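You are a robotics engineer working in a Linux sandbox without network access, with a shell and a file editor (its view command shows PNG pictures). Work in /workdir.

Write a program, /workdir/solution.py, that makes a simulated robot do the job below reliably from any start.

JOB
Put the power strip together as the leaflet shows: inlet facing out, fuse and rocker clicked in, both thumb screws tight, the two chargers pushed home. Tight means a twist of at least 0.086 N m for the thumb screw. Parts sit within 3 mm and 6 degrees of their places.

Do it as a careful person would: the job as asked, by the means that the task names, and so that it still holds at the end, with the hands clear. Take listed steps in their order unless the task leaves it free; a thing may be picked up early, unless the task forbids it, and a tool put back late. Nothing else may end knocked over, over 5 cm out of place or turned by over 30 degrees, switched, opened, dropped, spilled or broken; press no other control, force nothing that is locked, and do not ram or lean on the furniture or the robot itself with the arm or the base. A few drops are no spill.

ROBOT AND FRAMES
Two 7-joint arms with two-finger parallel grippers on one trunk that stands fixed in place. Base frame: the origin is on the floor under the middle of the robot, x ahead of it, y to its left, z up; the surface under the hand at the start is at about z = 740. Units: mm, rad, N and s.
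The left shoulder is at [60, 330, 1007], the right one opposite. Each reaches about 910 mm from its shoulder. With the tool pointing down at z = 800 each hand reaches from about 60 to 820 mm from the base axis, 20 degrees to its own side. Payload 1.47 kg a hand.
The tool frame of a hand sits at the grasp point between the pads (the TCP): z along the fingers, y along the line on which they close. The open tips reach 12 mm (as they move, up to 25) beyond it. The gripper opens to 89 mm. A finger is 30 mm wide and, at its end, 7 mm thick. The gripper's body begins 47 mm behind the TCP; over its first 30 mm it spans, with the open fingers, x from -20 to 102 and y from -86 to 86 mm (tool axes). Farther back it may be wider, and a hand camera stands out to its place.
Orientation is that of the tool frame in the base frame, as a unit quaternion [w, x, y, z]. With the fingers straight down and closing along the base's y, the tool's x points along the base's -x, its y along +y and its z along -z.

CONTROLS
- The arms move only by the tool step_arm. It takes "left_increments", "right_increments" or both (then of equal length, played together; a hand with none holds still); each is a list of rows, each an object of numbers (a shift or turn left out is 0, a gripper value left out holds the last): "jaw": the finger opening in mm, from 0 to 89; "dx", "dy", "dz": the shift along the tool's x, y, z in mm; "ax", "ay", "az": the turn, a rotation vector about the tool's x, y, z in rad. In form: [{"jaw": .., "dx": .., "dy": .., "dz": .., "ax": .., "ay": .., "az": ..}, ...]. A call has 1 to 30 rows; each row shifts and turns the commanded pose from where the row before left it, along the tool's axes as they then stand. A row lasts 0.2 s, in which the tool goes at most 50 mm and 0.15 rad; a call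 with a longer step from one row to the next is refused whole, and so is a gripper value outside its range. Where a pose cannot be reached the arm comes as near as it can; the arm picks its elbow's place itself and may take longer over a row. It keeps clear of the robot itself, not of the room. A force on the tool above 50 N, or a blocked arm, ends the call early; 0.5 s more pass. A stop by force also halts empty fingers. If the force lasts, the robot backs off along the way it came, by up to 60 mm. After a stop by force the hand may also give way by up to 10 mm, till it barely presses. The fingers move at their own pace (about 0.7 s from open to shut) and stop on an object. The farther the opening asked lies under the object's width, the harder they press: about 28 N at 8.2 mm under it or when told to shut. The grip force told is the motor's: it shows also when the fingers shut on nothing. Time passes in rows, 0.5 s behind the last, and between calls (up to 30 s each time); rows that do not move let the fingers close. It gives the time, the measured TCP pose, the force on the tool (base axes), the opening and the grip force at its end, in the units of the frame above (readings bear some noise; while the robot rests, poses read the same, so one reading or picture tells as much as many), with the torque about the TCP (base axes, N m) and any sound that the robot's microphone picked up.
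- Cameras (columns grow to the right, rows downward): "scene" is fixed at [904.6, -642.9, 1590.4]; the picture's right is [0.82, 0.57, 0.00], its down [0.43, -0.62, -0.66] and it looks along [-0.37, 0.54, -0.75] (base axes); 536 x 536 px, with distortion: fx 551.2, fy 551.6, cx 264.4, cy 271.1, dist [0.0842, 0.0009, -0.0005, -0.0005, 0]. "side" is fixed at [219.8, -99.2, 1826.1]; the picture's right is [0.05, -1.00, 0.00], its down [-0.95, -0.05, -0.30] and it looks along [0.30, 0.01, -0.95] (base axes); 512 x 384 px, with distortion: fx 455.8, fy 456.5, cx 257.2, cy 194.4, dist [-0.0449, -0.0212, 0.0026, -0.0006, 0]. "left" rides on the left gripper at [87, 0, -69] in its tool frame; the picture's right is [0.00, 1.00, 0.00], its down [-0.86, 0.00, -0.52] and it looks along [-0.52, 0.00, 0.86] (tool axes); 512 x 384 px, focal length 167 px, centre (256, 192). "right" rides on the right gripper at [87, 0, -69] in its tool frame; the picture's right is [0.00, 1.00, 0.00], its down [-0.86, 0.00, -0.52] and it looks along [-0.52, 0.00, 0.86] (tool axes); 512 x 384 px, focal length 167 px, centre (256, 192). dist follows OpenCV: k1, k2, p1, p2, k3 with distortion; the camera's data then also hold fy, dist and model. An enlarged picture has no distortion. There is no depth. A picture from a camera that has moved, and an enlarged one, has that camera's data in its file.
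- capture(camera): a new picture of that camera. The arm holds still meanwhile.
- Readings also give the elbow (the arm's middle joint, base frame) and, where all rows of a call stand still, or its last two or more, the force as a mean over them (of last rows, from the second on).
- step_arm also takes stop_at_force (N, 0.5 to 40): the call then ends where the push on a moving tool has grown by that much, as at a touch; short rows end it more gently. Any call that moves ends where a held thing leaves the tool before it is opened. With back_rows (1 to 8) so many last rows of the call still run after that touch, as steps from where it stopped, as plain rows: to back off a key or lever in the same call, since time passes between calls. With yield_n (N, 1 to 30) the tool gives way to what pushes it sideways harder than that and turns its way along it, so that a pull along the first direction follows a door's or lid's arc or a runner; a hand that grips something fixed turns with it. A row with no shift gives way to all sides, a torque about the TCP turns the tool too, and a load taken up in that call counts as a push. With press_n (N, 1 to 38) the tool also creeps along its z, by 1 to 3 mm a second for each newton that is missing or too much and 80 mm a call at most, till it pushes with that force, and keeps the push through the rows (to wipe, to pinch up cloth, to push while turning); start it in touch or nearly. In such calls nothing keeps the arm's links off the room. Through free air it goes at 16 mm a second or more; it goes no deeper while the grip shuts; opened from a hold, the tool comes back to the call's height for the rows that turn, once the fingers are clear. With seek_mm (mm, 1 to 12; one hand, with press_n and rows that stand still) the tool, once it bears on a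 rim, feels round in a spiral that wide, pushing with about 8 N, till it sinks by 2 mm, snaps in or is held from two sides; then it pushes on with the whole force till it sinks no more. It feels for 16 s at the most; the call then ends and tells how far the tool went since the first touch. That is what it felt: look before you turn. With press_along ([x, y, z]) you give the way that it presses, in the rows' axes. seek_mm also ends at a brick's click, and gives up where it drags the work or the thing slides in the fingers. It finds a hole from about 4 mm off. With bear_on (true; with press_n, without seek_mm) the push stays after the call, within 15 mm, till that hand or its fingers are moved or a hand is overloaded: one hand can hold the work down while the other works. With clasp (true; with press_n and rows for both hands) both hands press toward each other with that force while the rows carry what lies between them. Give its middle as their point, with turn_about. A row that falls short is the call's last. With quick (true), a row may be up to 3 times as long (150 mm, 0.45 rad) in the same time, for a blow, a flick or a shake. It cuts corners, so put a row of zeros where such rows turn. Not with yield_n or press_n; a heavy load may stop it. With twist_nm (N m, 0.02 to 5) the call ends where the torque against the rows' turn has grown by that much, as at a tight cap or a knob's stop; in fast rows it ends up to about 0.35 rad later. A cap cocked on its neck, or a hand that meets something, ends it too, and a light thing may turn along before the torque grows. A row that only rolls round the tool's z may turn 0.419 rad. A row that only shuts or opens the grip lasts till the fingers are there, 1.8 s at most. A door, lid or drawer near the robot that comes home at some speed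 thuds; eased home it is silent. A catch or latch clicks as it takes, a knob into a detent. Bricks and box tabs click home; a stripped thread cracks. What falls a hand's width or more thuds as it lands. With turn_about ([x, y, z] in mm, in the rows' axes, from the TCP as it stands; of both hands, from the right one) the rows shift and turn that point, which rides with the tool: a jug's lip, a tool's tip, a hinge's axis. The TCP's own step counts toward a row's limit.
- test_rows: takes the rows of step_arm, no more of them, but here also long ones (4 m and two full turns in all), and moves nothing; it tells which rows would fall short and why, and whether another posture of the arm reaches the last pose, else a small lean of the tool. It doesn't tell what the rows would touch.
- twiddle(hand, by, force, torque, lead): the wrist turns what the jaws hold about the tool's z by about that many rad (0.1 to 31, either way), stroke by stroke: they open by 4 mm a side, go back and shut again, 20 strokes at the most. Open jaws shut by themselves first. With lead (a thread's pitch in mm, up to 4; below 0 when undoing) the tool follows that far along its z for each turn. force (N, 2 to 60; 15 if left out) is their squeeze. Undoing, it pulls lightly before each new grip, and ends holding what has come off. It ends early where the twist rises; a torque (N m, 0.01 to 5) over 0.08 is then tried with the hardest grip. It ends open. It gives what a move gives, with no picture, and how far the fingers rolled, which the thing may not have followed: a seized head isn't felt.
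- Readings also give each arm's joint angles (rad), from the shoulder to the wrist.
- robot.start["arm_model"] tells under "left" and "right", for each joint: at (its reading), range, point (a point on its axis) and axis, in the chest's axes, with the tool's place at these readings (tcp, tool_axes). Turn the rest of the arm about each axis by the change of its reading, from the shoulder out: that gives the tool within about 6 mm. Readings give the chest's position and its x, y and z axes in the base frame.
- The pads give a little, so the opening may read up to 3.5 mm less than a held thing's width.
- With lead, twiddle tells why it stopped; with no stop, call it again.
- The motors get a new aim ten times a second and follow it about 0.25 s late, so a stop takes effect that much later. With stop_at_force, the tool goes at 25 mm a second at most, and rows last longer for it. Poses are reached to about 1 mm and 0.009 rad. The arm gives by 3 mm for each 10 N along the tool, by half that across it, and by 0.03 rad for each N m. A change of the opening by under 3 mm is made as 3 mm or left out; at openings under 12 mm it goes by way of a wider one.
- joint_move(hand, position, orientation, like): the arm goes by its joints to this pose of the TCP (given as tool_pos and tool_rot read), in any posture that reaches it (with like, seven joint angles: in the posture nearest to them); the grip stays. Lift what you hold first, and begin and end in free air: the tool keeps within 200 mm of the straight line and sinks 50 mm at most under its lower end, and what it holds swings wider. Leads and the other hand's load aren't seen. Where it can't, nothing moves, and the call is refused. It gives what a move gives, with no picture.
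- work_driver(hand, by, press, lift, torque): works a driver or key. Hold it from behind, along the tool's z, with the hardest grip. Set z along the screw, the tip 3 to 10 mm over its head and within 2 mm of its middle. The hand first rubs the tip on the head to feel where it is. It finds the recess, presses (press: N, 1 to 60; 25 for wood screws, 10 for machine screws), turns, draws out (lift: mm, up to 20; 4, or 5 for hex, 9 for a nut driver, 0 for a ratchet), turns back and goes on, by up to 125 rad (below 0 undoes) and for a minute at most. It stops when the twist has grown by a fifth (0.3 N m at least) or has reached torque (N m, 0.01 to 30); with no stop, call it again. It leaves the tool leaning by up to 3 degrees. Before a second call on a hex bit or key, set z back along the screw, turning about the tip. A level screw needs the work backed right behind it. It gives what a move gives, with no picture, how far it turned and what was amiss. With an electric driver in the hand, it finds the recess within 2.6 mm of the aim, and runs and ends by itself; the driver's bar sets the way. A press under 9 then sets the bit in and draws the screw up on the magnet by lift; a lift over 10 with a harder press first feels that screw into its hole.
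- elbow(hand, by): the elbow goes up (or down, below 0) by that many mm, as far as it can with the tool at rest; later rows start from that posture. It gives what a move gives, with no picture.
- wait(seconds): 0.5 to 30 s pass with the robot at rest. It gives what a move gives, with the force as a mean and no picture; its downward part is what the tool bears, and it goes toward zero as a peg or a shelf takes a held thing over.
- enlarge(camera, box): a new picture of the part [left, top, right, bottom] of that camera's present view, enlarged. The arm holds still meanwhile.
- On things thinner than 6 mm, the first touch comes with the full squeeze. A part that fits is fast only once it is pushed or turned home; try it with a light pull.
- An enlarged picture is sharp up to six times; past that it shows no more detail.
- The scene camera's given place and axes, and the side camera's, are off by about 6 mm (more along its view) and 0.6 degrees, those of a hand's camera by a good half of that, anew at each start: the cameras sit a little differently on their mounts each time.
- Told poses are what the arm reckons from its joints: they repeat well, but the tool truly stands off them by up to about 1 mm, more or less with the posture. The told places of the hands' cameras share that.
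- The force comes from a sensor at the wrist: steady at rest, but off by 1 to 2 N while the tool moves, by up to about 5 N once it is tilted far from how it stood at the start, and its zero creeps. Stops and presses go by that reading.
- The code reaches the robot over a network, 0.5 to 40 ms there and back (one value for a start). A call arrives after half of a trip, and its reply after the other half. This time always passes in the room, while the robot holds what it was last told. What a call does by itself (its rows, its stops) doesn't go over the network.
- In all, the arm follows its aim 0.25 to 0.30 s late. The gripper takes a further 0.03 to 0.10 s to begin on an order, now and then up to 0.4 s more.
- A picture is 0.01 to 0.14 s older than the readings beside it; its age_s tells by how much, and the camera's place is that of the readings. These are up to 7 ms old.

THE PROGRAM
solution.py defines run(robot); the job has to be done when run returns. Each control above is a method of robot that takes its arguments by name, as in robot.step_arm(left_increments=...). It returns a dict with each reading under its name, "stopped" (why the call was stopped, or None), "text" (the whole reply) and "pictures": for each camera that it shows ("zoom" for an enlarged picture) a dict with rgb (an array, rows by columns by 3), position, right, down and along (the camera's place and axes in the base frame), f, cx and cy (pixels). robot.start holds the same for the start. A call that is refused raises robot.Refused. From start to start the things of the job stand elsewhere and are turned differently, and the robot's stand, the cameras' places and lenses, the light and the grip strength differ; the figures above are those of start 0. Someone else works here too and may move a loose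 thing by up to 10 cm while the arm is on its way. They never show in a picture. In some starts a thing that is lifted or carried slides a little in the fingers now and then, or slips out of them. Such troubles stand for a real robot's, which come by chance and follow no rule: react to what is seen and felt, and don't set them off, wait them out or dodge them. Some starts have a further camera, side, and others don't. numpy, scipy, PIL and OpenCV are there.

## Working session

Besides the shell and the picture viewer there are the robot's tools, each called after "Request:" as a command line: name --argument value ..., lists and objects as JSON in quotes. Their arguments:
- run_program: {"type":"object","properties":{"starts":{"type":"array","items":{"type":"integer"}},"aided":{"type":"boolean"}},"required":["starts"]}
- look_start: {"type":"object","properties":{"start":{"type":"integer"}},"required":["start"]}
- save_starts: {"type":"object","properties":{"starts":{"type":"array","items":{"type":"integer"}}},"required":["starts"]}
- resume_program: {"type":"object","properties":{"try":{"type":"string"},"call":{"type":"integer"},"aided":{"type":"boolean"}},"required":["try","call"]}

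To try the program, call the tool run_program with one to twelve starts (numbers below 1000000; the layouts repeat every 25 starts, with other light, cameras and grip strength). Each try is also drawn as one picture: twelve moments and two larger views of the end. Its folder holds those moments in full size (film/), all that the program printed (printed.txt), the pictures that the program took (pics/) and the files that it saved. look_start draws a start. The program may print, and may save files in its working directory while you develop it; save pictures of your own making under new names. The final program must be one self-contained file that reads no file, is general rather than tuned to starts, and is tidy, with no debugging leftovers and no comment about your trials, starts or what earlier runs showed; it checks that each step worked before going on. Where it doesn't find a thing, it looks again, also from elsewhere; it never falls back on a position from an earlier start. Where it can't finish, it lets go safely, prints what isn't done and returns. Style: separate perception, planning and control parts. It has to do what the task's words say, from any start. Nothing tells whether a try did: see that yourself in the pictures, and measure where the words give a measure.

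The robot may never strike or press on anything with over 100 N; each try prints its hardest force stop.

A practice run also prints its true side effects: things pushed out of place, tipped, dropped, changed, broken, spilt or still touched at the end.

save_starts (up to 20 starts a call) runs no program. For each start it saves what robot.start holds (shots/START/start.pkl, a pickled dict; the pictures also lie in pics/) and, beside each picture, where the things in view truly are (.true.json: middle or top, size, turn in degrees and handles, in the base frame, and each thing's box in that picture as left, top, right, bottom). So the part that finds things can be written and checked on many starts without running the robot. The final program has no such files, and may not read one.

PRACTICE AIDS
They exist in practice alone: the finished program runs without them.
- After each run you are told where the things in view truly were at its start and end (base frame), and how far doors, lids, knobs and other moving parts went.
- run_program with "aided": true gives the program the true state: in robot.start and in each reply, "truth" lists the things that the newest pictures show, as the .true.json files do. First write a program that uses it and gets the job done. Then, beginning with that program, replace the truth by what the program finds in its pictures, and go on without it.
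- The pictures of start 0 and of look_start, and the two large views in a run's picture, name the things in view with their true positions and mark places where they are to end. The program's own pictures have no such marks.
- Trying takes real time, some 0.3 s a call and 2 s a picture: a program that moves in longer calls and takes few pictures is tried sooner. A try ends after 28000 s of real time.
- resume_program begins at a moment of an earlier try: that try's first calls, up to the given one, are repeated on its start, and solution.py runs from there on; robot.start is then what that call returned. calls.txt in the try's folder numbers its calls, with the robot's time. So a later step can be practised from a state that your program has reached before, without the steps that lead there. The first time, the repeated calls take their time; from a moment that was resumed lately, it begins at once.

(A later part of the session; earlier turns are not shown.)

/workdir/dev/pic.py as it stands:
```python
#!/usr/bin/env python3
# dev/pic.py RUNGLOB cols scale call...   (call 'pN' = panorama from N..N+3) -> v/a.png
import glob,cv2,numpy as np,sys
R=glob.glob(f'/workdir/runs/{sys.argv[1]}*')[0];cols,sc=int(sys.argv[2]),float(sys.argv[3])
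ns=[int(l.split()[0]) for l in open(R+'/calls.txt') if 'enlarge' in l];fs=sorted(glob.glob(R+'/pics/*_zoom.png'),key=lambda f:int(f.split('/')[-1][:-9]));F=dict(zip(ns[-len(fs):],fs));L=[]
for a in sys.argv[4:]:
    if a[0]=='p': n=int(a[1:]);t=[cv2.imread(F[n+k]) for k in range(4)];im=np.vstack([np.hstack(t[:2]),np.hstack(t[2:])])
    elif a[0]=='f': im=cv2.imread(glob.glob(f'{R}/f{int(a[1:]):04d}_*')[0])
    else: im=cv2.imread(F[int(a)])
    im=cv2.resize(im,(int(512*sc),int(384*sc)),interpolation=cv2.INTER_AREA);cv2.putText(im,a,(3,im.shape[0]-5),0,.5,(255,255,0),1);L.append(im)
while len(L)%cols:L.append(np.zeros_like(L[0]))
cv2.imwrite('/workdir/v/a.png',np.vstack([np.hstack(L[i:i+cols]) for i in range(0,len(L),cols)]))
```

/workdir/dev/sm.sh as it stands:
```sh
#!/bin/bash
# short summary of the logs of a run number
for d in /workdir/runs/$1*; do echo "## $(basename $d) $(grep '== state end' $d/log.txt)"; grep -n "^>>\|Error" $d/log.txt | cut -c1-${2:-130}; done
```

Request:
run_program --starts '[1401,1402,1404,1405,1406,1409]' --aided true

```text
start 1401: the program ran to its end; ended at 1363 s after 807 calls; force stops 2, the hardest at 50 N; side effects: none; picture: runs/019_start1401/film.png
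truly, at the start (base frame, mm): copper earth bar middle [682.0, 200.0, 757.0], turned -84.0 degrees; brass contact rail middle [791.0, 61.0, 750.0], turned 3.0 degrees; brass contact rail middle [763.0, 190.0, 758.0], turned -90.0 degrees; mains inlet middle [558.0, 79.0, 752.0], turned 98.0 degrees; switch block middle [619.0, -157.0, 759.0], turned 83.0 degrees; socket cup middle [623.0, -449.0, 758.0], turned 104.0 degrees; socket cup middle [745.0, -458.0, 758.0], turned -77.0 degrees; socket cup middle [693.0, -546.0, 758.0], turned 160.0 degrees; socket cup middle [592.0, -525.0, 758.0], turned 27.0 degrees; strip cover middle [818.0, -175.0, 756.0], turned -104.0 degrees; cartridge fuse middle [581.0, -198.0, 743.0], turned -81.0 degrees; red rocker middle [557.0, -240.0, 748.0], turned -129.0 degrees; thumb screw middle [529.0, 191.0, 749.0], turned 64.0 degrees; thumb screw middle [620.0, -49.0, 749.0], turned -83.0 degrees; green charger middle [855.0, 166.0, 758.0], turned 53.0 degrees; yellow charger middle [607.0, 12.0, 758.0], turned -155.0 degrees
truly, at the end (base frame, mm): copper earth bar middle [685.0, -168.0, 762.0], turned -90.0 degrees; brass contact rail middle [675.0, -168.0, 763.0], turned 90.0 degrees; brass contact rail middle [694.0, -168.0, 763.0], turned -90.0 degrees; mains inlet middle [685.0, 16.0, 765.0], turned -90.0 degrees; switch block middle [685.0, -53.0, 772.0], turned -90.0 degrees; socket cup middle [685.0, -99.0, 771.0], turned -90.0 degrees; socket cup middle [685.0, -237.0, 771.0], turned 90.0 degrees; socket cup middle [685.0, -145.0, 771.0], turned -90.0 degrees; socket cup middle [685.0, -191.0, 771.0], turned -90.0 degrees; strip cover middle [685.0, -129.0, 775.0], turned -90.0 degrees; cartridge fuse middle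 [686.0, -25.0, 766.0], turned 90.0 degrees; red rocker middle [685.0, -53.0, 793.0], turned 90.0 degrees; thumb screw middle [685.0, -3.0, 792.0], turned -20.0 degrees; thumb screw middle [685.0, -274.0, 792.0], turned 150.0 degrees; green charger middle [686.0, -99.0, 791.0], turned -90.0 degrees; yellow charger middle [686.0, -191.0, 791.0], turned -90.0 degrees

start 1402: the program ran to its end; ended at 1158 s after 622 calls; force stops 1, the hardest at 50 N; side effects: none; picture: runs/019_start1402/film.png
truly, at the start (base frame, mm): copper earth bar middle [649.0, 364.0, 757.0], turned -85.0 degrees; brass contact rail middle [731.0, 284.0, 758.0], turned 87.0 degrees; brass contact rail middle [815.0, 278.0, 750.0], turned -94.0 degrees; mains inlet middle [566.0, 45.0, 752.0], turned -97.0 degrees; switch block middle [506.0, 52.0, 759.0], turned -120.0 degrees; socket cup middle [692.0, -345.0, 758.0], turned -16.0 degrees; socket cup middle [736.0, -264.0, 758.0], turned 106.0 degrees; socket cup middle [564.0, -207.0, 758.0], turned -179.0 degrees; socket cup middle [602.0, -382.0, 758.0], turned 27.0 degrees; strip cover middle [751.0, -23.0, 756.0], turned 93.0 degrees; cartridge fuse middle [493.0, -93.0, 743.0], turned -104.0 degrees; red rocker middle [548.0, -290.0, 748.0], turned -69.0 degrees; thumb screw middle [742.0, 168.0, 749.0], turned 39.0 degrees; thumb screw middle [626.0, 469.0, 749.0], turned 62.0 degrees; green charger middle [486.0, 164.0, 758.0], turned 164.0 degrees; yellow charger middle [477.0, 274.0, 758.0], turned 82.0 degrees
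truly, at the end (base frame, mm): copper earth bar middle [635.0, -68.0, 762.0], turned 90.0 degrees; brass contact rail middle [645.0, -69.0, 763.0], turned 90.0 degrees; brass contact rail middle [626.0, -69.0, 763.0], turned -90.0 degrees; mains inlet middle [635.0, 115.0, 765.0], turned -90.0 degrees; switch block middle [635.0, 47.0, 772.0], turned 90.0 degrees; socket cup middle [635.0, 0.0, 771.0], turned 90.0 degrees; socket cup middle [636.0, -91.0, 771.0], turned -90.0 degrees; socket cup middle [636.0, -45.0, 771.0], turned -90.0 degrees; socket cup middle [636.0, -138.0, 771.0], turned -90.0 degrees; strip cover middle [635.0, -30.0, 775.0], turned -90.0 degrees; cartridge fuse middle [636.0, 74.0, 766.0], turned 90.0 degrees; red rocker middle [635.0, 47.0, 793.0], turned 90.0 degrees; thumb screw middle [636.0, -175.0, 792.0], turned 180.0 degrees; thumb screw middle [635.0, 96.0, 792.0], turned 170.0 degrees; green charger middle [636.0, 0.0, 791.0], turned -90.0 degrees; yellow charger middle [637.0, -91.0, 791.0], turned 90.0 degrees

start 1404: the program ran to its end; ended at 1296 s after 754 calls; force stops 1, the hardest at 50 N; side effects: none; picture: runs/019_start1404/film.png
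truly, at the start (base frame, mm): copper earth bar middle [894.0, 163.0, 749.0], turned 159.0 degrees; brass contact rail middle [630.0, 213.0, 758.0], turned 95.0 degrees; brass contact rail middle [692.0, 90.0, 758.0], turned -6.0 degrees; mains inlet middle [561.0, -167.0, 752.0], turned -9.0 degrees; switch block middle [454.0, -186.0, 759.0], turned 14.0 degrees; socket cup middle [526.0, -375.0, 758.0], turned 63.0 degrees; socket cup middle [662.0, -484.0, 758.0], turned 64.0 degrees; socket cup middle [641.0, -344.0, 758.0], turned -117.0 degrees; socket cup middle [610.0, -600.0, 758.0], turned -74.0 degrees; strip cover middle [776.0, -236.0, 756.0], turned -89.0 degrees; cartridge fuse middle [504.0, -78.0, 743.0], turned -69.0 degrees; red rocker middle [508.0, -294.0, 748.0], turned 130.0 degrees; thumb screw middle [725.0, 69.0, 749.0], turned -169.0 degrees; thumb screw middle [453.0, 81.0, 749.0], turned -66.0 degrees; green charger middle [497.0, 151.0, 758.0], turned 8.0 degrees; yellow charger middle [515.0, 3.0, 758.0], turned 54.0 degrees
truly, at the end (base frame, mm): copper earth bar middle [634.0, -169.0, 762.0], turned 90.0 degrees; brass contact rail middle [625.0, -169.0, 763.0], turned -90.0 degrees; brass contact rail middle [644.0, -169.0, 763.0], turned -90.0 degrees; mains inlet middle [634.0, 15.0, 765.0], turned -90.0 degrees; switch block middle [634.0, -54.0, 772.0], turned -90.0 degrees; socket cup middle [634.0, -192.0, 771.0], turned -90.0 degrees; socket cup middle [634.0, -146.0, 771.0], turned -90.0 degrees; socket cup middle [634.0, -238.0, 771.0], turned 90.0 degrees; socket cup middle [634.0, -100.0, 771.0], turned 90.0 degrees; strip cover middle [634.0, -129.0, 775.0], turned -90.0 degrees; cartridge fuse middle [635.0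, -26.0, 766.0], turned 90.0 degrees; red rocker middle [634.0, -54.0, 793.0], turned -89.0 degrees; thumb screw middle [635.0, -275.0, 792.0], turned 169.0 degrees; thumb screw middle [635.0, -4.0, 792.0], turned 122.0 degrees; green charger middle [635.0, -100.0, 791.0], turned 90.0 degrees; yellow charger middle [635.0, -192.0, 791.0], turned -90.0 degrees

start 1405: the program ran to its end; ended at 1193 s after 675 calls; force stops 1, the hardest at 50 N; side effects: none; picture: runs/019_start1405/film.png
truly, at the start (base frame, mm): copper earth bar middle [625.0, 190.0, 757.0], turned -90.0 degrees; brass contact rail middle [688.0, 190.0, 758.0], turned -87.0 degrees; brass contact rail middle [837.0, 109.0, 750.0], turned -123.0 degrees; mains inlet middle [452.0, -75.0, 752.0], turned 25.0 degrees; switch block middle [620.0, -328.0, 759.0], turned -161.0 degrees; socket cup middle [724.0, -390.0, 758.0], turned 175.0 degrees; socket cup middle [568.0, -574.0, 758.0], turned 52.0 degrees; socket cup middle [526.0, -219.0, 758.0], turned -14.0 degrees; socket cup middle [621.0, -449.0, 758.0], turned 111.0 degrees; strip cover middle [727.0, -153.0, 756.0], turned -95.0 degrees; cartridge fuse middle [501.0, -44.0, 743.0], turned -90.0 degrees; red rocker middle [565.0, -360.0, 748.0], turned -180.0 degrees; thumb screw middle [825.0, -51.0, 749.0], turned -88.0 degrees; thumb screw middle [516.0, -83.0, 749.0], turned -150.0 degrees; green charger middle [463.0, 27.0, 758.0], turned -74.0 degrees; yellow charger middle [479.0, 252.0, 758.0], turned 102.0 degrees
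truly, at the end (base frame, mm): copper earth bar middle [635.0, -168.0, 762.0], turned -90.0 degrees; brass contact rail middle [645.0, -168.0, 763.0], turned -90.0 degrees; brass contact rail middle [626.0, -168.0, 763.0], turned -90.0 degrees; mains inlet middle [635.0, 16.0, 765.0], turned -90.0 degrees; switch block middle [635.0, -53.0, 772.0], turned 90.0 degrees; socket cup middle [635.0, -192.0, 771.0], turned -90.0 degrees; socket cup middle [635.0, -237.0, 771.0], turned -90.0 degrees; socket cup middle [635.0, -100.0, 771.0], turned 90.0 degrees; socket cup middle [635.0, -145.0, 771.0], turned -90.0 degrees; strip cover middle [635.0, -129.0, 775.0], turned -90.0 degrees; cartridge fuse middle [635.0, -25.0, 766.0], turned -90.0 degrees; red rocker middle [635.0, -53.0, 793.0], turned -90.0 degrees; thumb screw middle [636.0, -274.0, 792.0], turned -93.0 degrees; thumb screw middle [635.0, -3.0, 792.0], turned -132.0 degrees; green charger middle [635.0, -100.0, 791.0], turned -90.0 degrees; yellow charger middle [636.0, -192.0, 791.0], turned 90.0 degrees

start 1406: the program ran to its end; ended at 597 s after 467 calls; force stops 0; side effects: none; picture: runs/019_start1406/film.png
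truly, at the start (base frame, mm): copper earth bar middle [525.0, 240.0, 757.0], turned -90.0 degrees; brass contact rail middle [563.0, 244.0, 758.0], turned -95.0 degrees; brass contact rail middle [699.0, 191.0, 755.0], turned -171.0 degrees; mains inlet middle [469.0, -119.0, 752.0], turned 134.0 degrees; switch block middle [700.0, 137.0, 759.0], turned -4.0 degrees; socket cup middle [493.0, -312.0, 758.0], turned 97.0 degrees; socket cup middle [445.0, -390.0, 758.0], turned -106.0 degrees; socket cup middle [569.0, -352.0, 758.0], turned -68.0 degrees; socket cup middle [697.0, -334.0, 758.0], turned -161.0 degrees; strip cover middle [676.0, -95.0, 756.0], turned -85.0 degrees; cartridge fuse middle [439.0, 16.0, 743.0], turned -66.0 degrees; red rocker middle [372.0, -190.0, 748.0], turned 75.0 degrees; thumb screw middle [638.0, -101.0, 749.0], turned -174.0 degrees; thumb screw middle [415.0, 254.0, 749.0], turned -23.0 degrees; green charger middle [622.0, 121.0, 758.0], turned -84.0 degrees; yellow charger middle [454.0, 79.0, 758.0], turned -146.0 degrees
truly, at the end (base frame, mm): copper earth bar middle [534.0, -119.0, 762.0], turned 90.0 degrees; brass contact rail middle [521.0, 456.0, 743.0], turned 150.0 degrees; brass contact rail middle [544.0, -118.0, 763.0], turned -90.0 degrees; mains inlet middle [469.0, -119.0, 752.0], turned 134.0 degrees; switch block middle [700.0, 137.0, 759.0], turned -4.0 degrees; socket cup middle [493.0, -312.0, 758.0], turned 97.0 degrees; socket cup middle [445.0, -390.0, 758.0], turned -106.0 degrees; socket cup middle [569.0, -352.0, 758.0], turned -68.0 degrees; socket cup middle [697.0, -334.0, 758.0], turned -161.0 degrees; strip cover middle [676.0, -95.0, 756.0], turned -85.0 degrees; cartridge fuse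 middle [439.0, 16.0, 743.0], turned -66.0 degrees; red rocker middle [372.0, -190.0, 748.0], turned 75.0 degrees; thumb screw middle [638.0, -101.0, 749.0], turned -174.0 degrees; thumb screw middle [415.0, 254.0, 749.0], turned -23.0 degrees; green charger middle [625.0, 118.0, 758.0], turned -75.0 degrees; yellow charger middle [454.0, 79.0, 758.0], turned -146.0 degrees

start 1409: the program ran to its end; ended at 1174 s after 650 calls; force stops 0; side effects: none; picture: runs/019_start1409/film.png
truly, at the start (base frame, mm): copper earth bar middle [675.0, 290.0, 757.0], turned -90.0 degrees; brass contact rail middle [771.0, 437.0, 750.0], turned 164.0 degrees; brass contact rail middle [812.0, 344.0, 756.0], turned 18.0 degrees; mains inlet middle [534.0, 288.0, 752.0], turned 95.0 degrees; switch block middle [602.0, 45.0, 759.0], turned -79.0 degrees; socket cup middle [521.0, -289.0, 758.0], turned 99.0 degrees; socket cup middle [672.0, -276.0, 758.0], turned 120.0 degrees; socket cup middle [525.0, -81.0, 758.0], turned -146.0 degrees; socket cup middle [682.0, -380.0, 758.0], turned -112.0 degrees; strip cover middle [810.0, -28.0, 756.0], turned -87.0 degrees; cartridge fuse middle [581.0, 6.0, 743.0], turned -115.0 degrees; red rocker middle [573.0, 150.0, 748.0], turned 157.0 degrees; thumb screw middle [763.0, 232.0, 757.0], turned -56.0 degrees; thumb screw middle [822.0, 165.0, 749.0], turned 74.0 degrees; green charger middle [514.0, 107.0, 758.0], turned -112.0 degrees; yellow charger middle [559.0, 213.0, 758.0], turned -100.0 degrees
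truly, at the end (base frame, mm): copper earth bar middle [686.0, -69.0, 762.0], turned -90.0 degrees; brass contact rail middle [695.0, -69.0, 763.0], turned 90.0 degrees; brass contact rail middle [675.0, -69.0, 763.0], turned 90.0 degrees; mains inlet middle [685.0, 114.0, 765.0], turned -90.0 degrees; switch block middle [685.0, 46.0, 772.0], turned 90.0 degrees; socket cup middle [685.0, -46.0, 771.0], turned -90.0 degrees; socket cup middle [685.0, -1.0, 771.0], turned -90.0 degrees; socket cup middle [685.0, -138.0, 771.0], turned 90.0 degrees; socket cup middle [685.0, -92.0, 771.0], turned 90.0 degrees; strip cover middle [685.0, -30.0, 775.0], turned -90.0 degrees; cartridge fuse middle [686.0, 74.0, 766.0], turned 90.0 degrees; red rocker middle [685.0, 46.0, 793.0], turned -90.0 degrees; thumb screw middle [685.0, 96.0, 792.0], turned 81.0 degrees; thumb screw middle [685.0, -175.0, 792.0], turned 163.0 degrees; green charger middle [685.0, -1.0, 791.0], turned -90.0 degrees; yellow charger middle [685.0, -92.0, 791.0], turned 90.0 degrees
```

```bash
cd /workdir; dev/sm.sh 019 110; grep -h "pressed\|STEP \(3\|11\|14\|15\) " runs/019*/log.txt | awk '/STEP/{printf "\n%s:",$3} /pressed/{printf " %s/%s",$2,$4}' | cut -c1-100
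```

```text
## 019_start1401 == state end call 806 cpu 244
116:>> earth bar: the hand met something on its way down
695:>> thumb screw: the thumb screw doesn't sit as it should
1011:>> The power strip is assembled.
## 019_start1402 == state end call 620 cpu 168
811:>> The power strip is assembled.
## 019_start1404 == state end call 753 cpu 218
181:>> rail: the part slipped from the fingers
214:>> rail: the part slipped from the fingers
941:>> The power strip is assembled.
## 019_start1405 == state end call 673 cpu 193
301:>> inlet: the fingers shut to 0.0 mm, not on the inlet
868:>> The power strip is assembled.
## 019_start1406 == state end call 467 cpu 189
180:>> rail: the part slipped from the fingers
243:>> rail: what is seen doesn't bear any plan out
276:>> rail: what is seen doesn't bear any plan out
307:>> rail: what is seen doesn't bear any plan out
335:>> rail: what is seen doesn't bear any plan out
363:>> rail: what is seen doesn't bear any plan out
392:>> rail: what is seen doesn't bear any plan out
421:>> rail: what is seen doesn't bear any plan out
449:>> rail: what is seen doesn't bear any plan out
477:>> rail: what is seen doesn't bear any plan out
478:>> Giving up: what is seen doesn't bear any plan out
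482:>> Not done: rail, fuse, switch block, inlet, socket cup, socket cup, socket cup, socket cup, cover, rocke
## 019_start1409 == state end call 648 cpu 194
247:>> fuse: the fuse didn't click
830:>> The power strip is assembled.

fuse: 8/3.91 14/2.61 19/0.61
rocker: 8/1.91 14/1.71 19/1.21 24/1.01 29/0.11
green: 8/11.64 14/5.84 19/4.74 24/4.04 29/0.04
yellow: 8/11.22 14/6.12 19/4.42 24/0.22
fuse: 8/2.91 14/2.21 19/0.01
rocker: 8/1.61 14/1.31 19/1.41 24/1.21 29/0.01
green: 8/7.17 14/4.67 19/3.27 24/-0.53
yellow: 8/11.17 14/6.17 19/4.97 24/4.17 29/3.47 34/-0.03
fuse: 8/3.69 14/2.59 19/1.89 24/1.79 29/1.69 34/1.59 38/0.39
rocker: 8/1.8 14/1.3 19/1.2 24/1.0 29/0.8 34/-0.2
green: 8/11.58 14/6.18 19/5.08 24/0.38
yellow: 8/11.84 14/6.84 19/5.54 24/4.94 29/4.24 34/0.04
fuse: 8/4.12 14/3.32 19/0.32
rocker: 8/1.52 14/1.42 19/1.32 24/0.32
green: 8/9.21 14/5.51 19/4.41 24/-0.09
yellow: 8/11.45 14/5.95 19/5.15 24/4.15 29/0.15
fuse: 8/4.35 14/3.85 19/3.55 24/2.15 29/1.95 34/1.85 38/1.85 38/1.95
fuse: 8/2.01 14/0.51
rocker: 8/1.77 14/1.57 19/1.37 24/1.17 29/0.07
green: 8/11.13 14/6.03 19/4.73 24/3.83 29/-0.17
yellow: 8/11.55 14/5.85 19/4.65 24/-0.05
```

```bash
cd /workdir && sed -n 128,243p runs/019_start1406/log.txt | cut -c1-175 | grep -v "ident\|join" | head -80
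```

```text
  fit#174 locate base e0.81 c0.78 seen0.81 d [ 0.4  -0.04 -0.07] [-0.01  0.   -0.02] at [536.05 -80.08 746.93] 
  fit#175 inspect earth bar e0.93 c0.51 seen1.00 d [-0.09 -0.16 -0.01] [-0.01 -0.01 -0.02] at [ 536.05 -119.23  762.43] 0.93/0.95/0.96
  misfit [ 0.16 -0.09  0.    0.02]
== state 1 call 175 cpu 90
STEP 1 rail
 plan rail [564.21 244.44 757.98] 5.4s ('left', 'w', 8.5, 'lean', 15, 15, 'cost', 2.72, True, array([-6.39, 23.  , 25.69]))
 plan rail [700.13 191.6  755.07] 0.6s ('left', 'w', 8.5, 'lean', 17, 15, 'cost', 2.71, True, array([ -6.39, -23.  ,  25.69]))
  fit#177 follow green charger e0.78 c0.93 seen1.00 d [ 0.98  0.29 -0.66] [-1.49  0.78  0.66] at [622.58 121.29 757.27] 
  fit#178 follow switch block e0.92 c1.00 seen1.00 d [-0.57  0.77  0.19] [ 0.03  0.03 -0.03] at [701.16 137.65 759.35] 
  fit#179 follow rail e0.82 c1.00 seen1.00 d [-0.31  0.78 -0.48] [ 2.86  0.59 -0.06] at [699.82 192.38 754.6 ] 
  #180 t169.2 step l n4 j22.5  [678.3 188.7 832.9] F [ 0.2 -0.2 -0.2] w 22.9 0.1 
  #181 t169.9 step l n1 j  [678.3 189.5 832. ] F [-0.1  0.2 -0.2] w 22.3 0.1 
  #182 t172.7 step l n11 j {'stop_at_force': 5} [678.1 189.2 781.5] F [ 0.2 -0.3 -0.3] w 22.3 0.2 
  #183 t174.0 step l n2 j0.0  [678.  189.2 781.4] F [ 0.1 -0.2  0. ] w 8.7 28.2 
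  #184 t175.6 step l n5 j  [678.5 188.8 817.3] F [ 0.  -0.1 -0.7] w 8.7 27.6 
  TRUE brass contact rail [ 700.  191.  790. -171.    3.]
  fit#185 held rail e0.85 c1.00 seen0.87 d [ 0.34 -0.03 -0.21] [-0.17 -0.01  0.22] at [700.31 192.36 789.98] 0.85/0.85
  TRUE brass contact rail [ 545. -119.  823.  -90.    1.]
  fit#188 held rail e0.77 c0.96 seen0.88 d [0.07 0.09 0.27] [-0.39  0.01 -0.17] at [ 545.58 -119.14  823.73] 0.77/0.79
  fit#189 locate base e0.81 c0.87 seen0.63 d [-0.09 -0.21 -0.14] [-0.01 -0.01 -0.05] at [535.97 -80.28 746.86] 
  #190 t183.7 step l n4 j {'stop_at_force': 5} [ 544.6 -142.3  830.1] F [ 0.2  0.  -0.7] w 8.7 27.7 
  TRUE brass contact rail [ 545. -119.  804.  -90.    1.]
  fit#191 held rail e0.76 c0.94 seen0.88 d [-0.04 -0.05  0.22] [0.21 0.02 0.04] at [ 545.62 -119.1   803.63] 0.76/0.77
  #192 t190.6 step l n30 j {'stop_at_force': 3.5} [ 545.  -142.4  793.2] F [-0.8  0.   0.7] w 8.7 28.2 
  #193 t191.8 step l n7 j {'stop_at_force': 3.5} [ 544.8 -141.9  792.3] F [-0.4  0.1 -0.3] w 8.7 28.2  stopped in row 3 (left hand): force
  high 3.04
  #194 t201.8 step l n2 j {'press_n': 8, 'seek_mm': 3, 'press_along': [-0.26, 0.01, 0.97]} [ 541.8 -140.4  788.7] F [ 0.3 -0.5 -0.6] w 9.3 28.4  the left tool went since the f
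  high -1.03
  #195 t203.1 step l n2 j14.3  [ 541.8 -140.3  788.7] F [ 0.5 -0.2 -0.1] w 13.9 0.1 
  #196 t204.7 step l n5 j  [ 541.9 -140.1  833.1] F [-0.1 -0.3 -0.5] w 13.9 0.0 
  #197 t206.8 step l n5 j89.0  [ 542.  -140.4  833.6] F [ 0.  -0.3 -0.3] w 88.4 0.0 
  TRUE copper earth bar [ 534. -119.  762.   90.    0.]
  TRUE brass contact rail [ 544. -118.  763.  -90.    0.]
  fit#198 locate base e0.77 c0.76 seen0.76 d [-1.37  0.96 -0.03] [-0.02 -0.   -0.  ] at [534.6  -79.32 746.97] 
  fit#199 inspect rail e0.75 c0.99 seen1.00 d [ 0.28  0.54 -0.04] [-0.02 -0.01 -0.01] at [ 544.44 -117.75  762.94] 0.75/0.75/0.75
  misfit [-0.54  0.28 -0.    0.03]
== state 2 call 199 cpu 97
STEP 2 rail
 plan rail [564.21 244.44 757.98] 1.7s ('left', 'w', 8.5, 'lean', 15, 15, 'cost', 2.59, True, array([ 6.39, 23.  , 25.69]))
  fit#201 follow rail e0.85 c0.90 seen0.99 d [-0.83 -0.15  0.02] [-0.    0.01 -0.01] at [563.39 244.29 758.  ] 
  #202 t213.3 step l n4 j22.5  [567.2 266.5 834.6] F [ 0.2  0.1 -0.1] w 22.3 0.1 
  #203 t214.0 step l n1 j  [566.  266.8 834.4] F [ 0.4  0.2 -0.2] w 22.3 0.1 
  #204 t217.3 step l n10 j {'stop_at_force': 5} [565.9 267.2 784.7] F [-0.3  0.3 -0.2] w 22.3 0.2 
  #205 t218.5 step l n2 j0.0  [566.  267.4 784.8] F [-0.2  0.6  0.1] w 8.7 28.0 
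  #206 t219.8 step l n4 j  [565.2 267.  814. ] F [ 0.2  0.2 -0.8] w 9.3 27.8 
  TRUE brass contact rail [562. 243. 788. -95.   2.]
  fit#207 held rail e0.85 c0.98 seen0.94 d [-0.67  0.37 -0.04] [-2.11 -0.02  0.78] at [562.26 243.56 787.64] 0.85/0.86
>> rail: the part slipped from the fingers
  FORGET rail [548. -63. 819.] assemble
  #209 t223.2 step l n4 j  [557.6 -27.7 875.1] F [ 0.1 -0.1 -0.4] w 0.0 22.3 
  #210 t224.7 step l n5 j  [557.7 -28.4 920.3] F [-0.2  0.2 -0.3] w 0.0 22.3 
  #211 t226.9 step l n5 j89.0  [557.7 -28.4 919.3] F [-0.2  0.2 -0.4] w 88.7 0.0 
  TRUE brass contact rail [599.  16. 743. -88.  90.]
  TRUE green charger [625. 118. 758. -75.  91.]
== state 2b call 229 cpu 105
STEP 2 rail
  fit#230 locate base e0.85 c0.86 seen0.80 d [ 0.3  -0.32  0.22] [-0.02  0.01  0.04] at [534.9  -79.64 747.22] 
  fit#231 inspect earth bar e0.68 c0.98 seen1.00 d [ 0.51 -0.88  0.  ] [-0.01 -0.   -0.05] at [ 535.49 -119.51  762.74] 0.68/0.72/0.71
  misfit [0.88 0.5  0.02 0.05]
  fit#232 locate base e0.86 c0.86 seen0.81 d [ 0.05 -0.    0.18] [-0.02  0.01 -0.02] at [534.94 -79.64 747.18] 
  fit#233 inspect rail e0.82 c1.00 seen1.00 d [0.45 0.85 0.  ] [-0.01 -0.02 -0.02] at [ 544.97 -117.77  763.19] 0.82/0.83/0.85
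  misfit [-0.85  0.45  0.01  0.03]
 plan rail [600.07  15.35 744.98] 0.7s ('left', 'w', 8.5, 'lean', 8, 75, 'cost', 6.17, True, array([-15.45, -23.  ,  25.07]))
  fit#235 follow cover e0.92 c0.90 seen0.77 d [ 0.16  1.26 -0.49] [-0.01  0.01  0.01] at [676.73 -93.56 756.12] 
  fit#236 follow green charger e0.83 c0.94 seen1.00 d [ 0.31  0.78 -0.12] [-0.31 -1.87 -0.41] at [625.46 118.27 757.65] 
  fit#237 follow rail e0.87 c0.91 seen1.00 d [-0.08  0.66 -1.43] [ 1.    7.46 -0.02] at [599.99  16.02 743.55] 
 plan rail [599.99  16.02 743.55] 1.3s ('left', 'w', 8.5, 'lean', 0, 0, 'cost', 13.51, False, array([12.5 , 23.  , 22.71]))
  fit#239 follow cover e0.89 c0.86 seen0.79 d [ 1.06 -1.61  1.36] [-0.08 -0.04 -0.18] at [677.79 -95.17 757.47] 
  fit#240 follow green charger e0.67 c0.87 seen1.00 d [ 0.9  -0.35  0.57] [0.34 1.1  0.81] at [626.37 117.93 758.23] 
  fit#241 follow rail e0.90 c0.94 seen1.00 d [ 0.89 -0.25  0.03] [ 0.01 -0.    0.12] at [600.88  15.77 743.57] 
  #242 t250.3 step l n4 j22.5  [613.1  -6.8 816.8] F [ 0.1 -0.1 -0.3] w 22.3 0.1 
  #243 t251.1 step l n1 j  [613.9  -6.4 816.8] F [0.2 0.  0.4] w 22.3 0.0 
  #244 t253.6 step l n10 j {'stop_at_force': 5} [614.1  -6.3 767.2] F [ 0.3 -0.2  0.1] w 22.3 0.0 
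  #245 t255.7 step l n12 j {'stop_at_force': 3} [614.2  -6.4 765.2] F [-0.3  0.1  0.7] w 22.0 0.0  stopped in row 7 (left hand): force
  #246 t256.4 step l n1 j  [614.2  -6.5 765.2] F [-0.1  0.   0.4] w 22.0 0.1 
  #247 t257.8 step l n2 j0.0  [614.2  -6.6 766.3] F [ 0.2 -0.4  0.1] w 8.7 28.2 
  #248 t259.6 step l n6 j  [613.8  -7.1 825.4] F [ 0.3  0.3 -0.6] w 8.7 28.2 
  TRUE brass contact rail [599.  15. 803. -88.  90.]
  fit#249 held rail e0.87 c0.95 seen0.97 d [0.49 0.03 0.02] [ 0.14 -0.03 -0.11] at [600.45  15.39 802.86] 0.87/0.87
  TRUE brass contact rail [521. 456. 774. 150.  90.]
```

```bash
cd /workdir && sed -n 219,262p runs/019_start1406/log.txt | cut -c1-150 | grep -v "ident\|step l" | head -40
```

```text
  TRUE brass contact rail [599.  15. 803. -88.  90.]
  fit#249 held rail e0.87 c0.95 seen0.97 d [0.49 0.03 0.02] [ 0.14 -0.03 -0.11] at [600.45  15.39 802.86] 0.87/0.87
  #250 t264.3 join l n0 j  [494.1 456.8 796.7] F [ 0.2  0.  -0.2] w 8.7 27.9 dq 0.02
  TRUE brass contact rail [521. 456. 774. 150.  90.]
  fit#251 held rail e0.90 c0.98 seen0.97 d [-0.09 -0.01  0.11] [ 0.17 -0.03  0.13] at [520.56 456.29 773.96] 0.90/0.90
 plan rail [521.14 456.21 743.45] 2.4s ('left', 'w', 8.5, 'lean', 60, 30, 'cost', 9.4, False, array([-10.25,  23.  ,  27.46]))
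  #257 t277.4 join l n0 j  [491.4 451.3 816.5] F [0.3 0.9 0. ] w 88.7 0.0 dq 0.08
  TRUE brass contact rail [521. 456. 743. 150.  90.]
  fit#258 follow rail e0.86 c0.99 seen0.75 d [-1.29 -1.18 -1.  ] [12.46 -7.45  0.01] at [519.85 455.02 742.45] 
 plan rail [519.85 455.02 742.45] 2.2s ('left', 'w', 8.5, 'lean', 1, 15, 'cost', 13.76, False, array([ 12.45, -23.  ,  24.29]))
  #259 t282.1 join l n0 j  [534.  433.3 817. ] F [0.1 0.2 0.2] w 88.7 0.0 dq 0.04
  fit#260 follow rail e0.90 c0.91 seen1.00 d [1.44 1.1  0.8 ] [-12.48   7.43   0.06] at [521.29 456.12 743.25] 
 plan rail [521.29 456.12 743.25] 1.2s ('left', 'w', 8.5, 'lean', 60, 30, 'cost', 9.52, False, array([-10.25,  23.  ,  27.46]))
  #261 t286.3 join l n0 j  [492.5 451.3 816.3] F [ 0.2  0.6 -0.2] w 88.7 0.0 dq 0.03
  fit#262 follow rail e0.84 c0.99 seen0.75 d [-1.58 -1.24  0.6 ] [11.33 -7.93 -0.21] at [519.71 454.88 743.85] 
 plan rail [519.71 454.88 743.85] 1.0s ('left', 'w', 8.5, 'lean', 2, 15, 'cost', 13.54, False, array([ 12.45, -23.  ,  22.29]))
  #263 t290.4 join l n0 j  [532.9 432.8 816.6] F [-0.2 -0.2 -0.2] w 88.7 0.1 dq 0.04
  fit#264 follow rail e0.90 c0.94 seen1.00 d [ 1.58  1.24 -0.43] [-11.32   7.94   0.15] at [521.28 456.12 743.43] 
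>> rail: what is seen doesn't bear any plan out
  #266 t294.5 join l n0 j  [459.  432.8 986.9] F [ 0.6 -0.1  0.2] w 88.7 0.1 dq 0.03
== state 2c call 274 cpu 120
STEP 2 rail
  misfit None
  #275 t297.7 join l n0 j  [ 290.   470.2 1020. ] F [0.  0.  0.4] w 88.7 0.0 dq 0.02
  #276 t300.4 join r n0 j  [ 530.4 -125.4  858.8] F [0.  0.4 0.2] w 88.7 0.1 dq 0.02
  fit#277 locate base e0.81 c0.76 seen0.76 d [-0.55  0.    0.17] [-0.03  0.01 -0.05] at [534.39 -79.64 747.17] 
  fit#278 inspect earth bar e0.82 c0.97 seen1.00 d [-0.4  -0.67  0.01] [-0.    0.02 -0.4 ] at [ 534.04 -119.3   762.7 ] 0.82/0.82/0.84
  misfit [ 0.67 -0.4   0.02  0.4 ]
  fit#279 locate base e0.82 c0.79 seen0.75 d [-0.01  0.21  0.15] [-0.02  0.01 -0.01] at [534.38 -79.43 747.15] 
  fit#280 inspect rail e0.77 c0.93 seen1.00 d [-0.01  0.6  -0.01] [ 0.    0.02 -0.11] at [ 543.9  -117.81  763.15] 0.77/0.77/0.82
  misfit [-0.6  -0.01 -0.01  0.11]
 plan rail [522.11 456.94 743.45] 1.6s ('left', 'w', 8.5, 'lean', 60, 30, 'cost', 9.38, False, array([-10.25,  23.  ,  27.46]))
  #281 t306.2 join r n0 j  [ 290.9 -469.4 1020.3] F [-0.1  0.4  0.1] w 88.7 0.0 dq 0.02
  #282 t308.0 join l n0 j  [ 329.6  410.4 1050.4] F [0.1 0.1 0.1] w 88.7 0.0 dq 0.02
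  #283 t312.6 join l n0 j  [492.8 451.8 815.8] F [0.2 0.6 0. ] w 88.7 0.1 dq 0.01
```

```bash
cd /workdir && python3 dev/pic.py '019*1406' 2 1 f258 f260 >/dev/null; sed -n 47,249p src/30_vision.py | grep -n "def plainest" -A 8; sed -n '/^def fit(/,/^def best_fit/p' src/30_vision.py; cat dev/off.py | head -50
```

```text
199:def plainest(margin, *estimates):
200-    """The best of some fits, given from the most expected to the least: each has to beat the one before by a margin."""
201-    return estimates[np.argmax([estimate.edges - margin * rank for rank, estimate in enumerate(estimates)])]
202-
203-
def fit(picture, shape, pose, prior, reaches=(6, 4, 3, 2)):
    """Draws the shape's edges onto the picture's, from a pose nearby, weighed against a prior estimate.

    A printed mark alone tells which way a thing faces: the fit is poor if that is amiss, and unsure if it is hidden."""
    prior_weight = np.linalg.inv(prior.covariance)
    for reach in reaches:
        points, pixels, normals, seen = picture.outline(shape, pose, 900)
        if len(points) < 8:
            return Estimate(prior.pose, prior.covariance)
        places, strengths = picture.edges_across(pixels, normals, reach)
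        slopes = np.einsum("ni,nij->nj", normals, picture.flow(points, pose[:3, 3]))
        pull, step = prior_weight @ offset(prior.pose, pose), np.zeros(6)
        for blur in np.geomspace(0.5 * reach, 0.3 * reach, 4):
            odds = strengths * np.exp(-0.5 * ((places - (slopes @ step)[:, None]) / blur) ** 2)
            total = odds.sum(1) + 1e-9
            weighted = slopes.T * (total / (total + 0.3) * min(1.5, 120 / len(points)))
            weight = weighted @ slopes + prior_weight
            step = np.linalg.solve(weight, weighted @ (dot(odds, places) / total) + pull)
        printed, pose = shape.printed(carry(inverse(pose), points)), nudged(pose, step)
    pixels = pixels + normals * (slopes @ step)[:, None]
    edges = picture.edge_support(pixels, normals, 1.6)
    if printed.sum() > 8:
        edges = min(edges, 1.5 * picture.edge_support(pixels[printed], normals[printed], 2.5) - 0.25)
    elif len(shape.printed_outline):
        edges *= 0.7
    faces, colours = picture.surface(shape, pose, 300)
    return Estimate(pose, np.linalg.inv(weight), edges,
                    picture.colour_support(picture.project(faces), colours) if len(faces) else 0.0, seen)


def best_fit(picture, shape, poses, radius, covariance, plane=(X, Y), keep=3):
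# offline helpers: loads src/*, fake robot over the survey mosaics
import glob,pickle,time,sys,os
for _f in sorted(glob.glob('/workdir/src/*.py')): exec(compile(open(_f).read(),_f,'exec'))
exec(open('/workdir/dev/data.py').read())
from types import SimpleNamespace as NS
np.set_printoptions(precision=2,suppress=True,linewidth=200);cv2.setNumThreads(1)
def mosaic(fs):
    r=[rawpic(f) for f in fs];d=dict(r[0]);im=np.zeros((1518,2024,3),'u1')
    for t in r:
        x,y=round(d['cx']-t['cx']),round(d['cy']-t['cy']);im[y:y+384,x:x+512]=t['rgb']
    d['rgb']=im;return d
def tool_of(raw): return frame(Rotation.from_matrix(np.array([raw["right"], raw["down"], raw["along"]]).T).as_matrix(),raw['position'])@inverse(CAMERA_IN_TOOL)
class Fake:
    def __init__(s,start):
        s.z=zooms(f'006_start{start}');s.cams={h:Camera(s,NS(hand=h,opening=88.8,pose=None)) for h in HANDS};s.n=0
    def calibrate(s):
        out=[]
        for h,i,w in(('right',68,33),('left',103,102)):
            c=s.cams[h];raw=rawpic(s.z[w]);c.arm.pose=tool_of(raw);c.learn_colours(c.picture_from(raw))
            raw=rawpic(s.z[i]);c.arm.pose=tool_of(raw);out.append(c.learn_place(c.picture_from(raw)))
        return out
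    def at(s,k):
        i=17*k+(k>3);s.m=mosaic(s.z[i:i+16]);c=s.cams['right' if k<4 else 'left'];c.arm.pose=tool_of(s.m);return c
    def enlarge(s,camera,box):
        s.n+=1;m=s.m;z=512/(box[2]-box[0]);d=dict(m,f=m['f']*z/6,cx=(256-box[0])*z,cy=(192-box[1])*z);k=6/z
        im=cv2.GaussianBlur(m['rgb'],(0,0),.35*k) if k>1.5 else m['rgb']
        d['rgb']=cv2.warpAffine(im,np.array([[k,0,m['cx']-.5-k*(d['cx']-.5)],[0,k,m['cy']-.5-k*(d['cy']-.5)]]),(512,384),flags=cv2.INTER_LINEAR|cv2.WARP_INVERSE_MAP,borderValue=(128,64,128))
        return {'pictures':{'zoom':d}}
def overlay(p,items,sc=1):
    im=cv2.resize(p.rgb[:,:,::-1],None,fx=sc,fy=sc,interpolation=cv2.INTER_CUBIC if sc>1 else cv2.INTER_AREA)
    for sh,T,*lab in items:
        P,uv,n,_=p.outline(sh,T,900)
        for u,nn in zip(uv,n): cv2.circle(im,tuple(np.round(((u+.5)*sc-.5)*8).astype(int)),6,(0,255,0) if p.edge_support(u[None],nn[None],1.6)>.5 else (0,0,255),-1,cv2.LINE_AA,3)
        if lab and len(uv): cv2.putText(im,lab[0],tuple(np.int32(np.clip(uv.min(0)*sc,12,999))),0,.45,(0,255,255),1,cv2.LINE_AA)
    return im
def tile(ims,cols,name='/workdir/v/a.png'):
    ims=list(ims)
    while len(ims)%cols: ims.append(np.zeros_like(ims[0]))
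    cv2.imwrite(name,np.vstack([np.hstack(ims[i:i+cols]) for i in range(0,len(ims),cols)]))
KIND_OF={'copper earth bar':BAR,'brass contact rail':RAIL,'mains inlet':INLET,'switch block':SWITCH,'socket cup':CUP,'strip cover':COVER,'cartridge fuse':FUSE,'red rocker':ROCKER,'thumb screw':SCREW,'green charger':GREEN_CHARGER,'yellow charger':YELLOW_CHARGER}
KINDS={k.name:k for k in [*COUNTS,LEAFLET]}
def fits_of(run):
    R=glob.glob(f'/workdir/runs/{run}*')[0];F=pickle.load(open(R+'/fits.pkl','rb'));js=[(f,json.load(open(f[:-4]+'.json'))) for f in sorted(glob.glob(R+'/pics/*_zoom.png'),key=lambda f:int(f.split('/')[-1][:-9]))]
    ns=[int(l.split()[0]) for l in open(R+'/calls.txt') if 'enlarge' in l][-len(js):];file=dict(zip(ns,[f for f,_ in js]))
    shift=ns[-1]-max(f['n'] for f in F) if not all(f['n'] in file for f in F) else 0
    for f in F: f['file']=file.get(f['n']+shift)
    return F
def pic_of(f):
    p=Picture(rawpic(f['file']),f['tool'],inverse(f['tool'])@f['cam'],f['balance']);o=round(f.get('opening',89))
    p.obstacles=[(hand_shape(o,o,False) if n=='hand' else KINDS[n].shape,T,g) for n,T,g in f.get('obstacles',[('hand',f['tool']@FINGER_AXES,.6)])];return p
```

View /workdir/v/a.png

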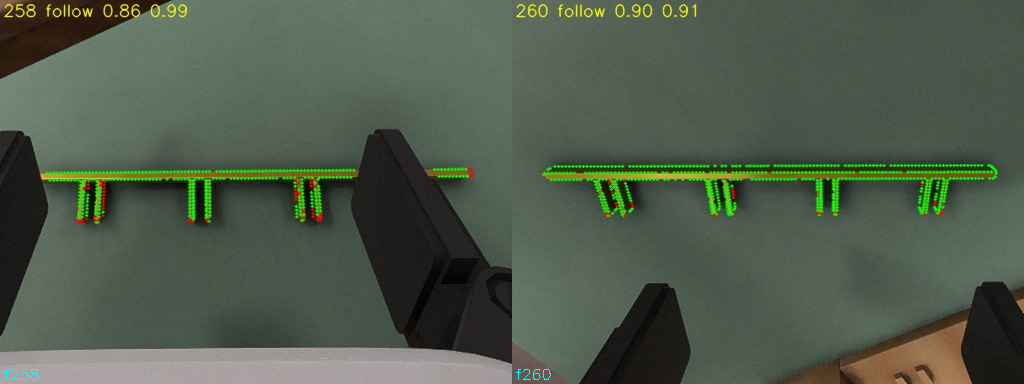

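```bash
cd /workdir && f() { sed -n $2p runs/019_start$1/log.txt | grep -v "ident\|join" | cut -c1-${3:-170}; echo; }; f 1401 107,119; f 1401 676,712; f 1405 294,303
```

```text
mount right [-0.14  2.31 -3.2   0.13 -0.25 -0.27] [0.02 0.01 0.03 0.03 0.09 0.03]
table [ 474.19 -777.8 ] [1157.39  518.9 ] [('rail', 762, 190, 757, 0.89), ('inlet', 559, 79, 753, 0.68), ('cradle', 569, -131, 740, 0.84), ('rack', 685, 189, 740, 0.84), 
 plan earth bar [686.02 172.27 756.97] 4.3s ('right', 'w', 13.5, 'lean', 30, 30, 'cost', 3.33, True, array([-11.75,   0.  ,  24.14]))
  fit#162 follow rail e0.85 c1.00 seen0.97 d [0.44 1.06 0.38] [ 0.02 -0.05  0.11] at [762.66 190.74 757.84] 
  fit#163 follow earth bar e0.76 c0.86 seen0.94 d [-1.59  7.88  0.09] [-0.   -0.    0.23] at [684.44 180.15 757.06] 
  #164 t135.8 step r n4 j27.5  [683.7 172.4 834.6] F [-0.9  0.6 -0.2] w 27.6 0.0 
  #165 t137.4 step r n1 j  [682.6 179.4 833.9] F [-1.   0.1 -0.3] w 27.6 0.1 
  #166 t140.0 step r n10 j {'stop_at_force': 5} [683.5 180.5 796.1] F [-1.1 -0.2  1. ] w 27.6 0.2  stopped in row 10 (right hand): force
>> earth bar: the hand met something on its way down
  #167 t141.7 step r n5 j  [683.  180.2 839.9] F [-1.5  0.8  0.2] w 27.6 0.1 
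  #168 t143.4 step r n4 j89.0  [683.  180.7 840.5] F [-0.7  0.3 -0.2] w 88.8 0.0 

  high -0.84
  #576 t735.0 step l n2 j22.9  [684.2  13.1 821.4] F [0.1 0.6 0.4] w 22.8 0.1 
  #577 t736.6 step l n5 j  [683.6  13.3 866.2] F [0.1 0.4 0.1] w 22.8 0.0 
  #578 t739.3 step l n4 j89.0  [683.8  12.9 865.3] F [0.4 0.4 0.1] w 88.8 0.1 
  TRUE switch block [684. -54. 772. -90.   0.]
  TRUE red rocker [684. -54. 793.  90.   0.]
  TRUE thumb screw [692. -25. 801. -38.  90.]
  fit#579 locate cover e0.83 c0.80 seen0.96 d [ 0.35 -0.07 -0.19] [ 0.04  0.   -0.04] at [ 684.39 -130.15  775.31] 
  fit#580 inspect thumb screw e0.14 c0.41 seen1.00 d [-0.92  0.37 15.48] [ 0.01 -0.02 -0.01] at [683.18  -3.79 807.39] 0.07/0.14/0.13
  misfit None
  fit#582 locate cover e0.88 c0.91 seen0.46 d [-0.49  0.11  0.05] [ 0.06  0.08 -0.17] at [ 683.9  -130.02  775.55] 
  fit#583 inspect thumb screw e0.06 c0.00 seen1.00 d [ 0.74 -1.4   0.  ] [0. 0. 0.] at [684.74  -5.44 792.19] 0.06/0.09/0.11
  misfit None
  fit#585 locate cover e0.93 c0.87 seen0.30 d [0.16 0.13 0.04] [-0.03  0.03  0.2 ] at [ 684.02 -129.86  775.54] 
  fit#586 inspect thumb screw e0.04 c0.00 seen1.00 d [-0.58  0.83  0.  ] [ 0.  0. -0.] at [683.1   -3.02 791.98] 0.04/0.04/0.05
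  misfit None
  FORGET thumb screw [684.  -4. 799.] tighten
>> thumb screw: the thumb screw doesn't sit as it should
  #587 t747.2 step l n5 j  [670.4   6.9 939.9] F [0.6 0.3 0.2] w 88.8 0.2 
== state 12b call 595 cpu 191
STEP 12 thumb screw
 plan thumb screw [691.06 -26.17 800.86] 9.8s ('left', 'w', 18.0, 'lean', 15, 90, 'cost', 7.46, True, array([-12.  ,   0.  ,  22.96]))
  fit#597 follow yellow charger e0.76 c0.86 seen0.91 d [ 0.04 -0.16  0.24] [-1.2  -0.03  0.83] at [606.46  10.37 758.32] 
  fit#598 follow thumb screw e0.83 c0.51 seen1.00 d [-0.17 -0.16  0.11] [0.01 0.   0.06] at [618.55 -50.33 749.  ] 
  fit#599 follow thumb screw e0.79 c1.00 seen1.00 d [0.04 0.04 0.22] [ 0.04 -0.03 -0.15] at [691.1  -26.13 801.08] 
  #600 t765.2 step l n4 j23.0  [693.7 -12.9 872.8] F [-0.3  0.  -0.2] w 22.8 0.1 
  #601 t766.0 step l n1 j  [693.7 -12.9 872.8] F [-0.1  0.2 -0.3] w 22.8 0.0 
  #602 t768.5 step l n10 j {'stop_at_force': 5} [693.5 -13.  824.7] F [0.1 0.4 0.6] w 22.8 0.0 
  #603 t771.4 step l n12 j {'stop_at_force': 3} [693.  -12.6 820.7] F [0.  0.2 0.8] w 22.8 0.0  stopped in row 12 (left hand): force
  #604 t772.1 step l n1 j  [693.  -12.8 821.7] F [ 0.2 -0.1 -0.2] w 22.8 0.0 
  #605 t773.5 step l n2 j0.0  [693.2 -12.7 822.6] F [0.2 0.1 0.9] w 17.9 28.0 
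  #606 t775.0 step l n5 j  [692.9 -12.5 854.9] F [ 0.3  0.3 -0.5] w 17.9 28.1 

  fit#285 follow inlet e0.95 c0.82 seen1.00 d [0.33 0.1  0.36] [-0.01  0.01 -0.41] at [451.5  -74.95 752.75] 
  fit#286 follow thumb screw e0.85 c0.95 seen1.00 d [-0.07 -0.12 -0.08] [-0.    0.01 -0.35] at [516.38 -82.98 749.01] 
  #287 t343.9 step l n3 j40.0  [452.1 -75.2 830.5] F [0.3 0.1 0.3] w 40.0 0.0 
  #288 t344.7 step l n1 j  [452.1 -75.2 830.4] F [0.2 0.2 0.2] w 40.0 0.1 
  #289 t347.4 step l n10 j {'stop_at_force': 5} [452.3 -75.3 780.5] F [0.1 0.2 0.2] w 40.0 0.1 
  #290 t349.0 step l n3 j0.0  [452.3 -75.2 780.5] F [0.  0.3 0.3] w 0.0 21.1 
  #291 t350.6 step l n3 j40.0  [452.3 -75.2 780.5] F [0.1 0.2 0.2] w 40.0 0.0 
>> inlet: the fingers shut to 0.0 mm, not on the inlet
  #292 t352.3 step l n5 j  [452.2 -75.4 825.4] F [ 0.1  0.1 -0.2] w 40.0 0.1 
  #293 t354.1 step l n3 j89.0  [452.1 -75.3 825.3] F [ 0.1  0.  -0.1] w 88.9 0.2 
```

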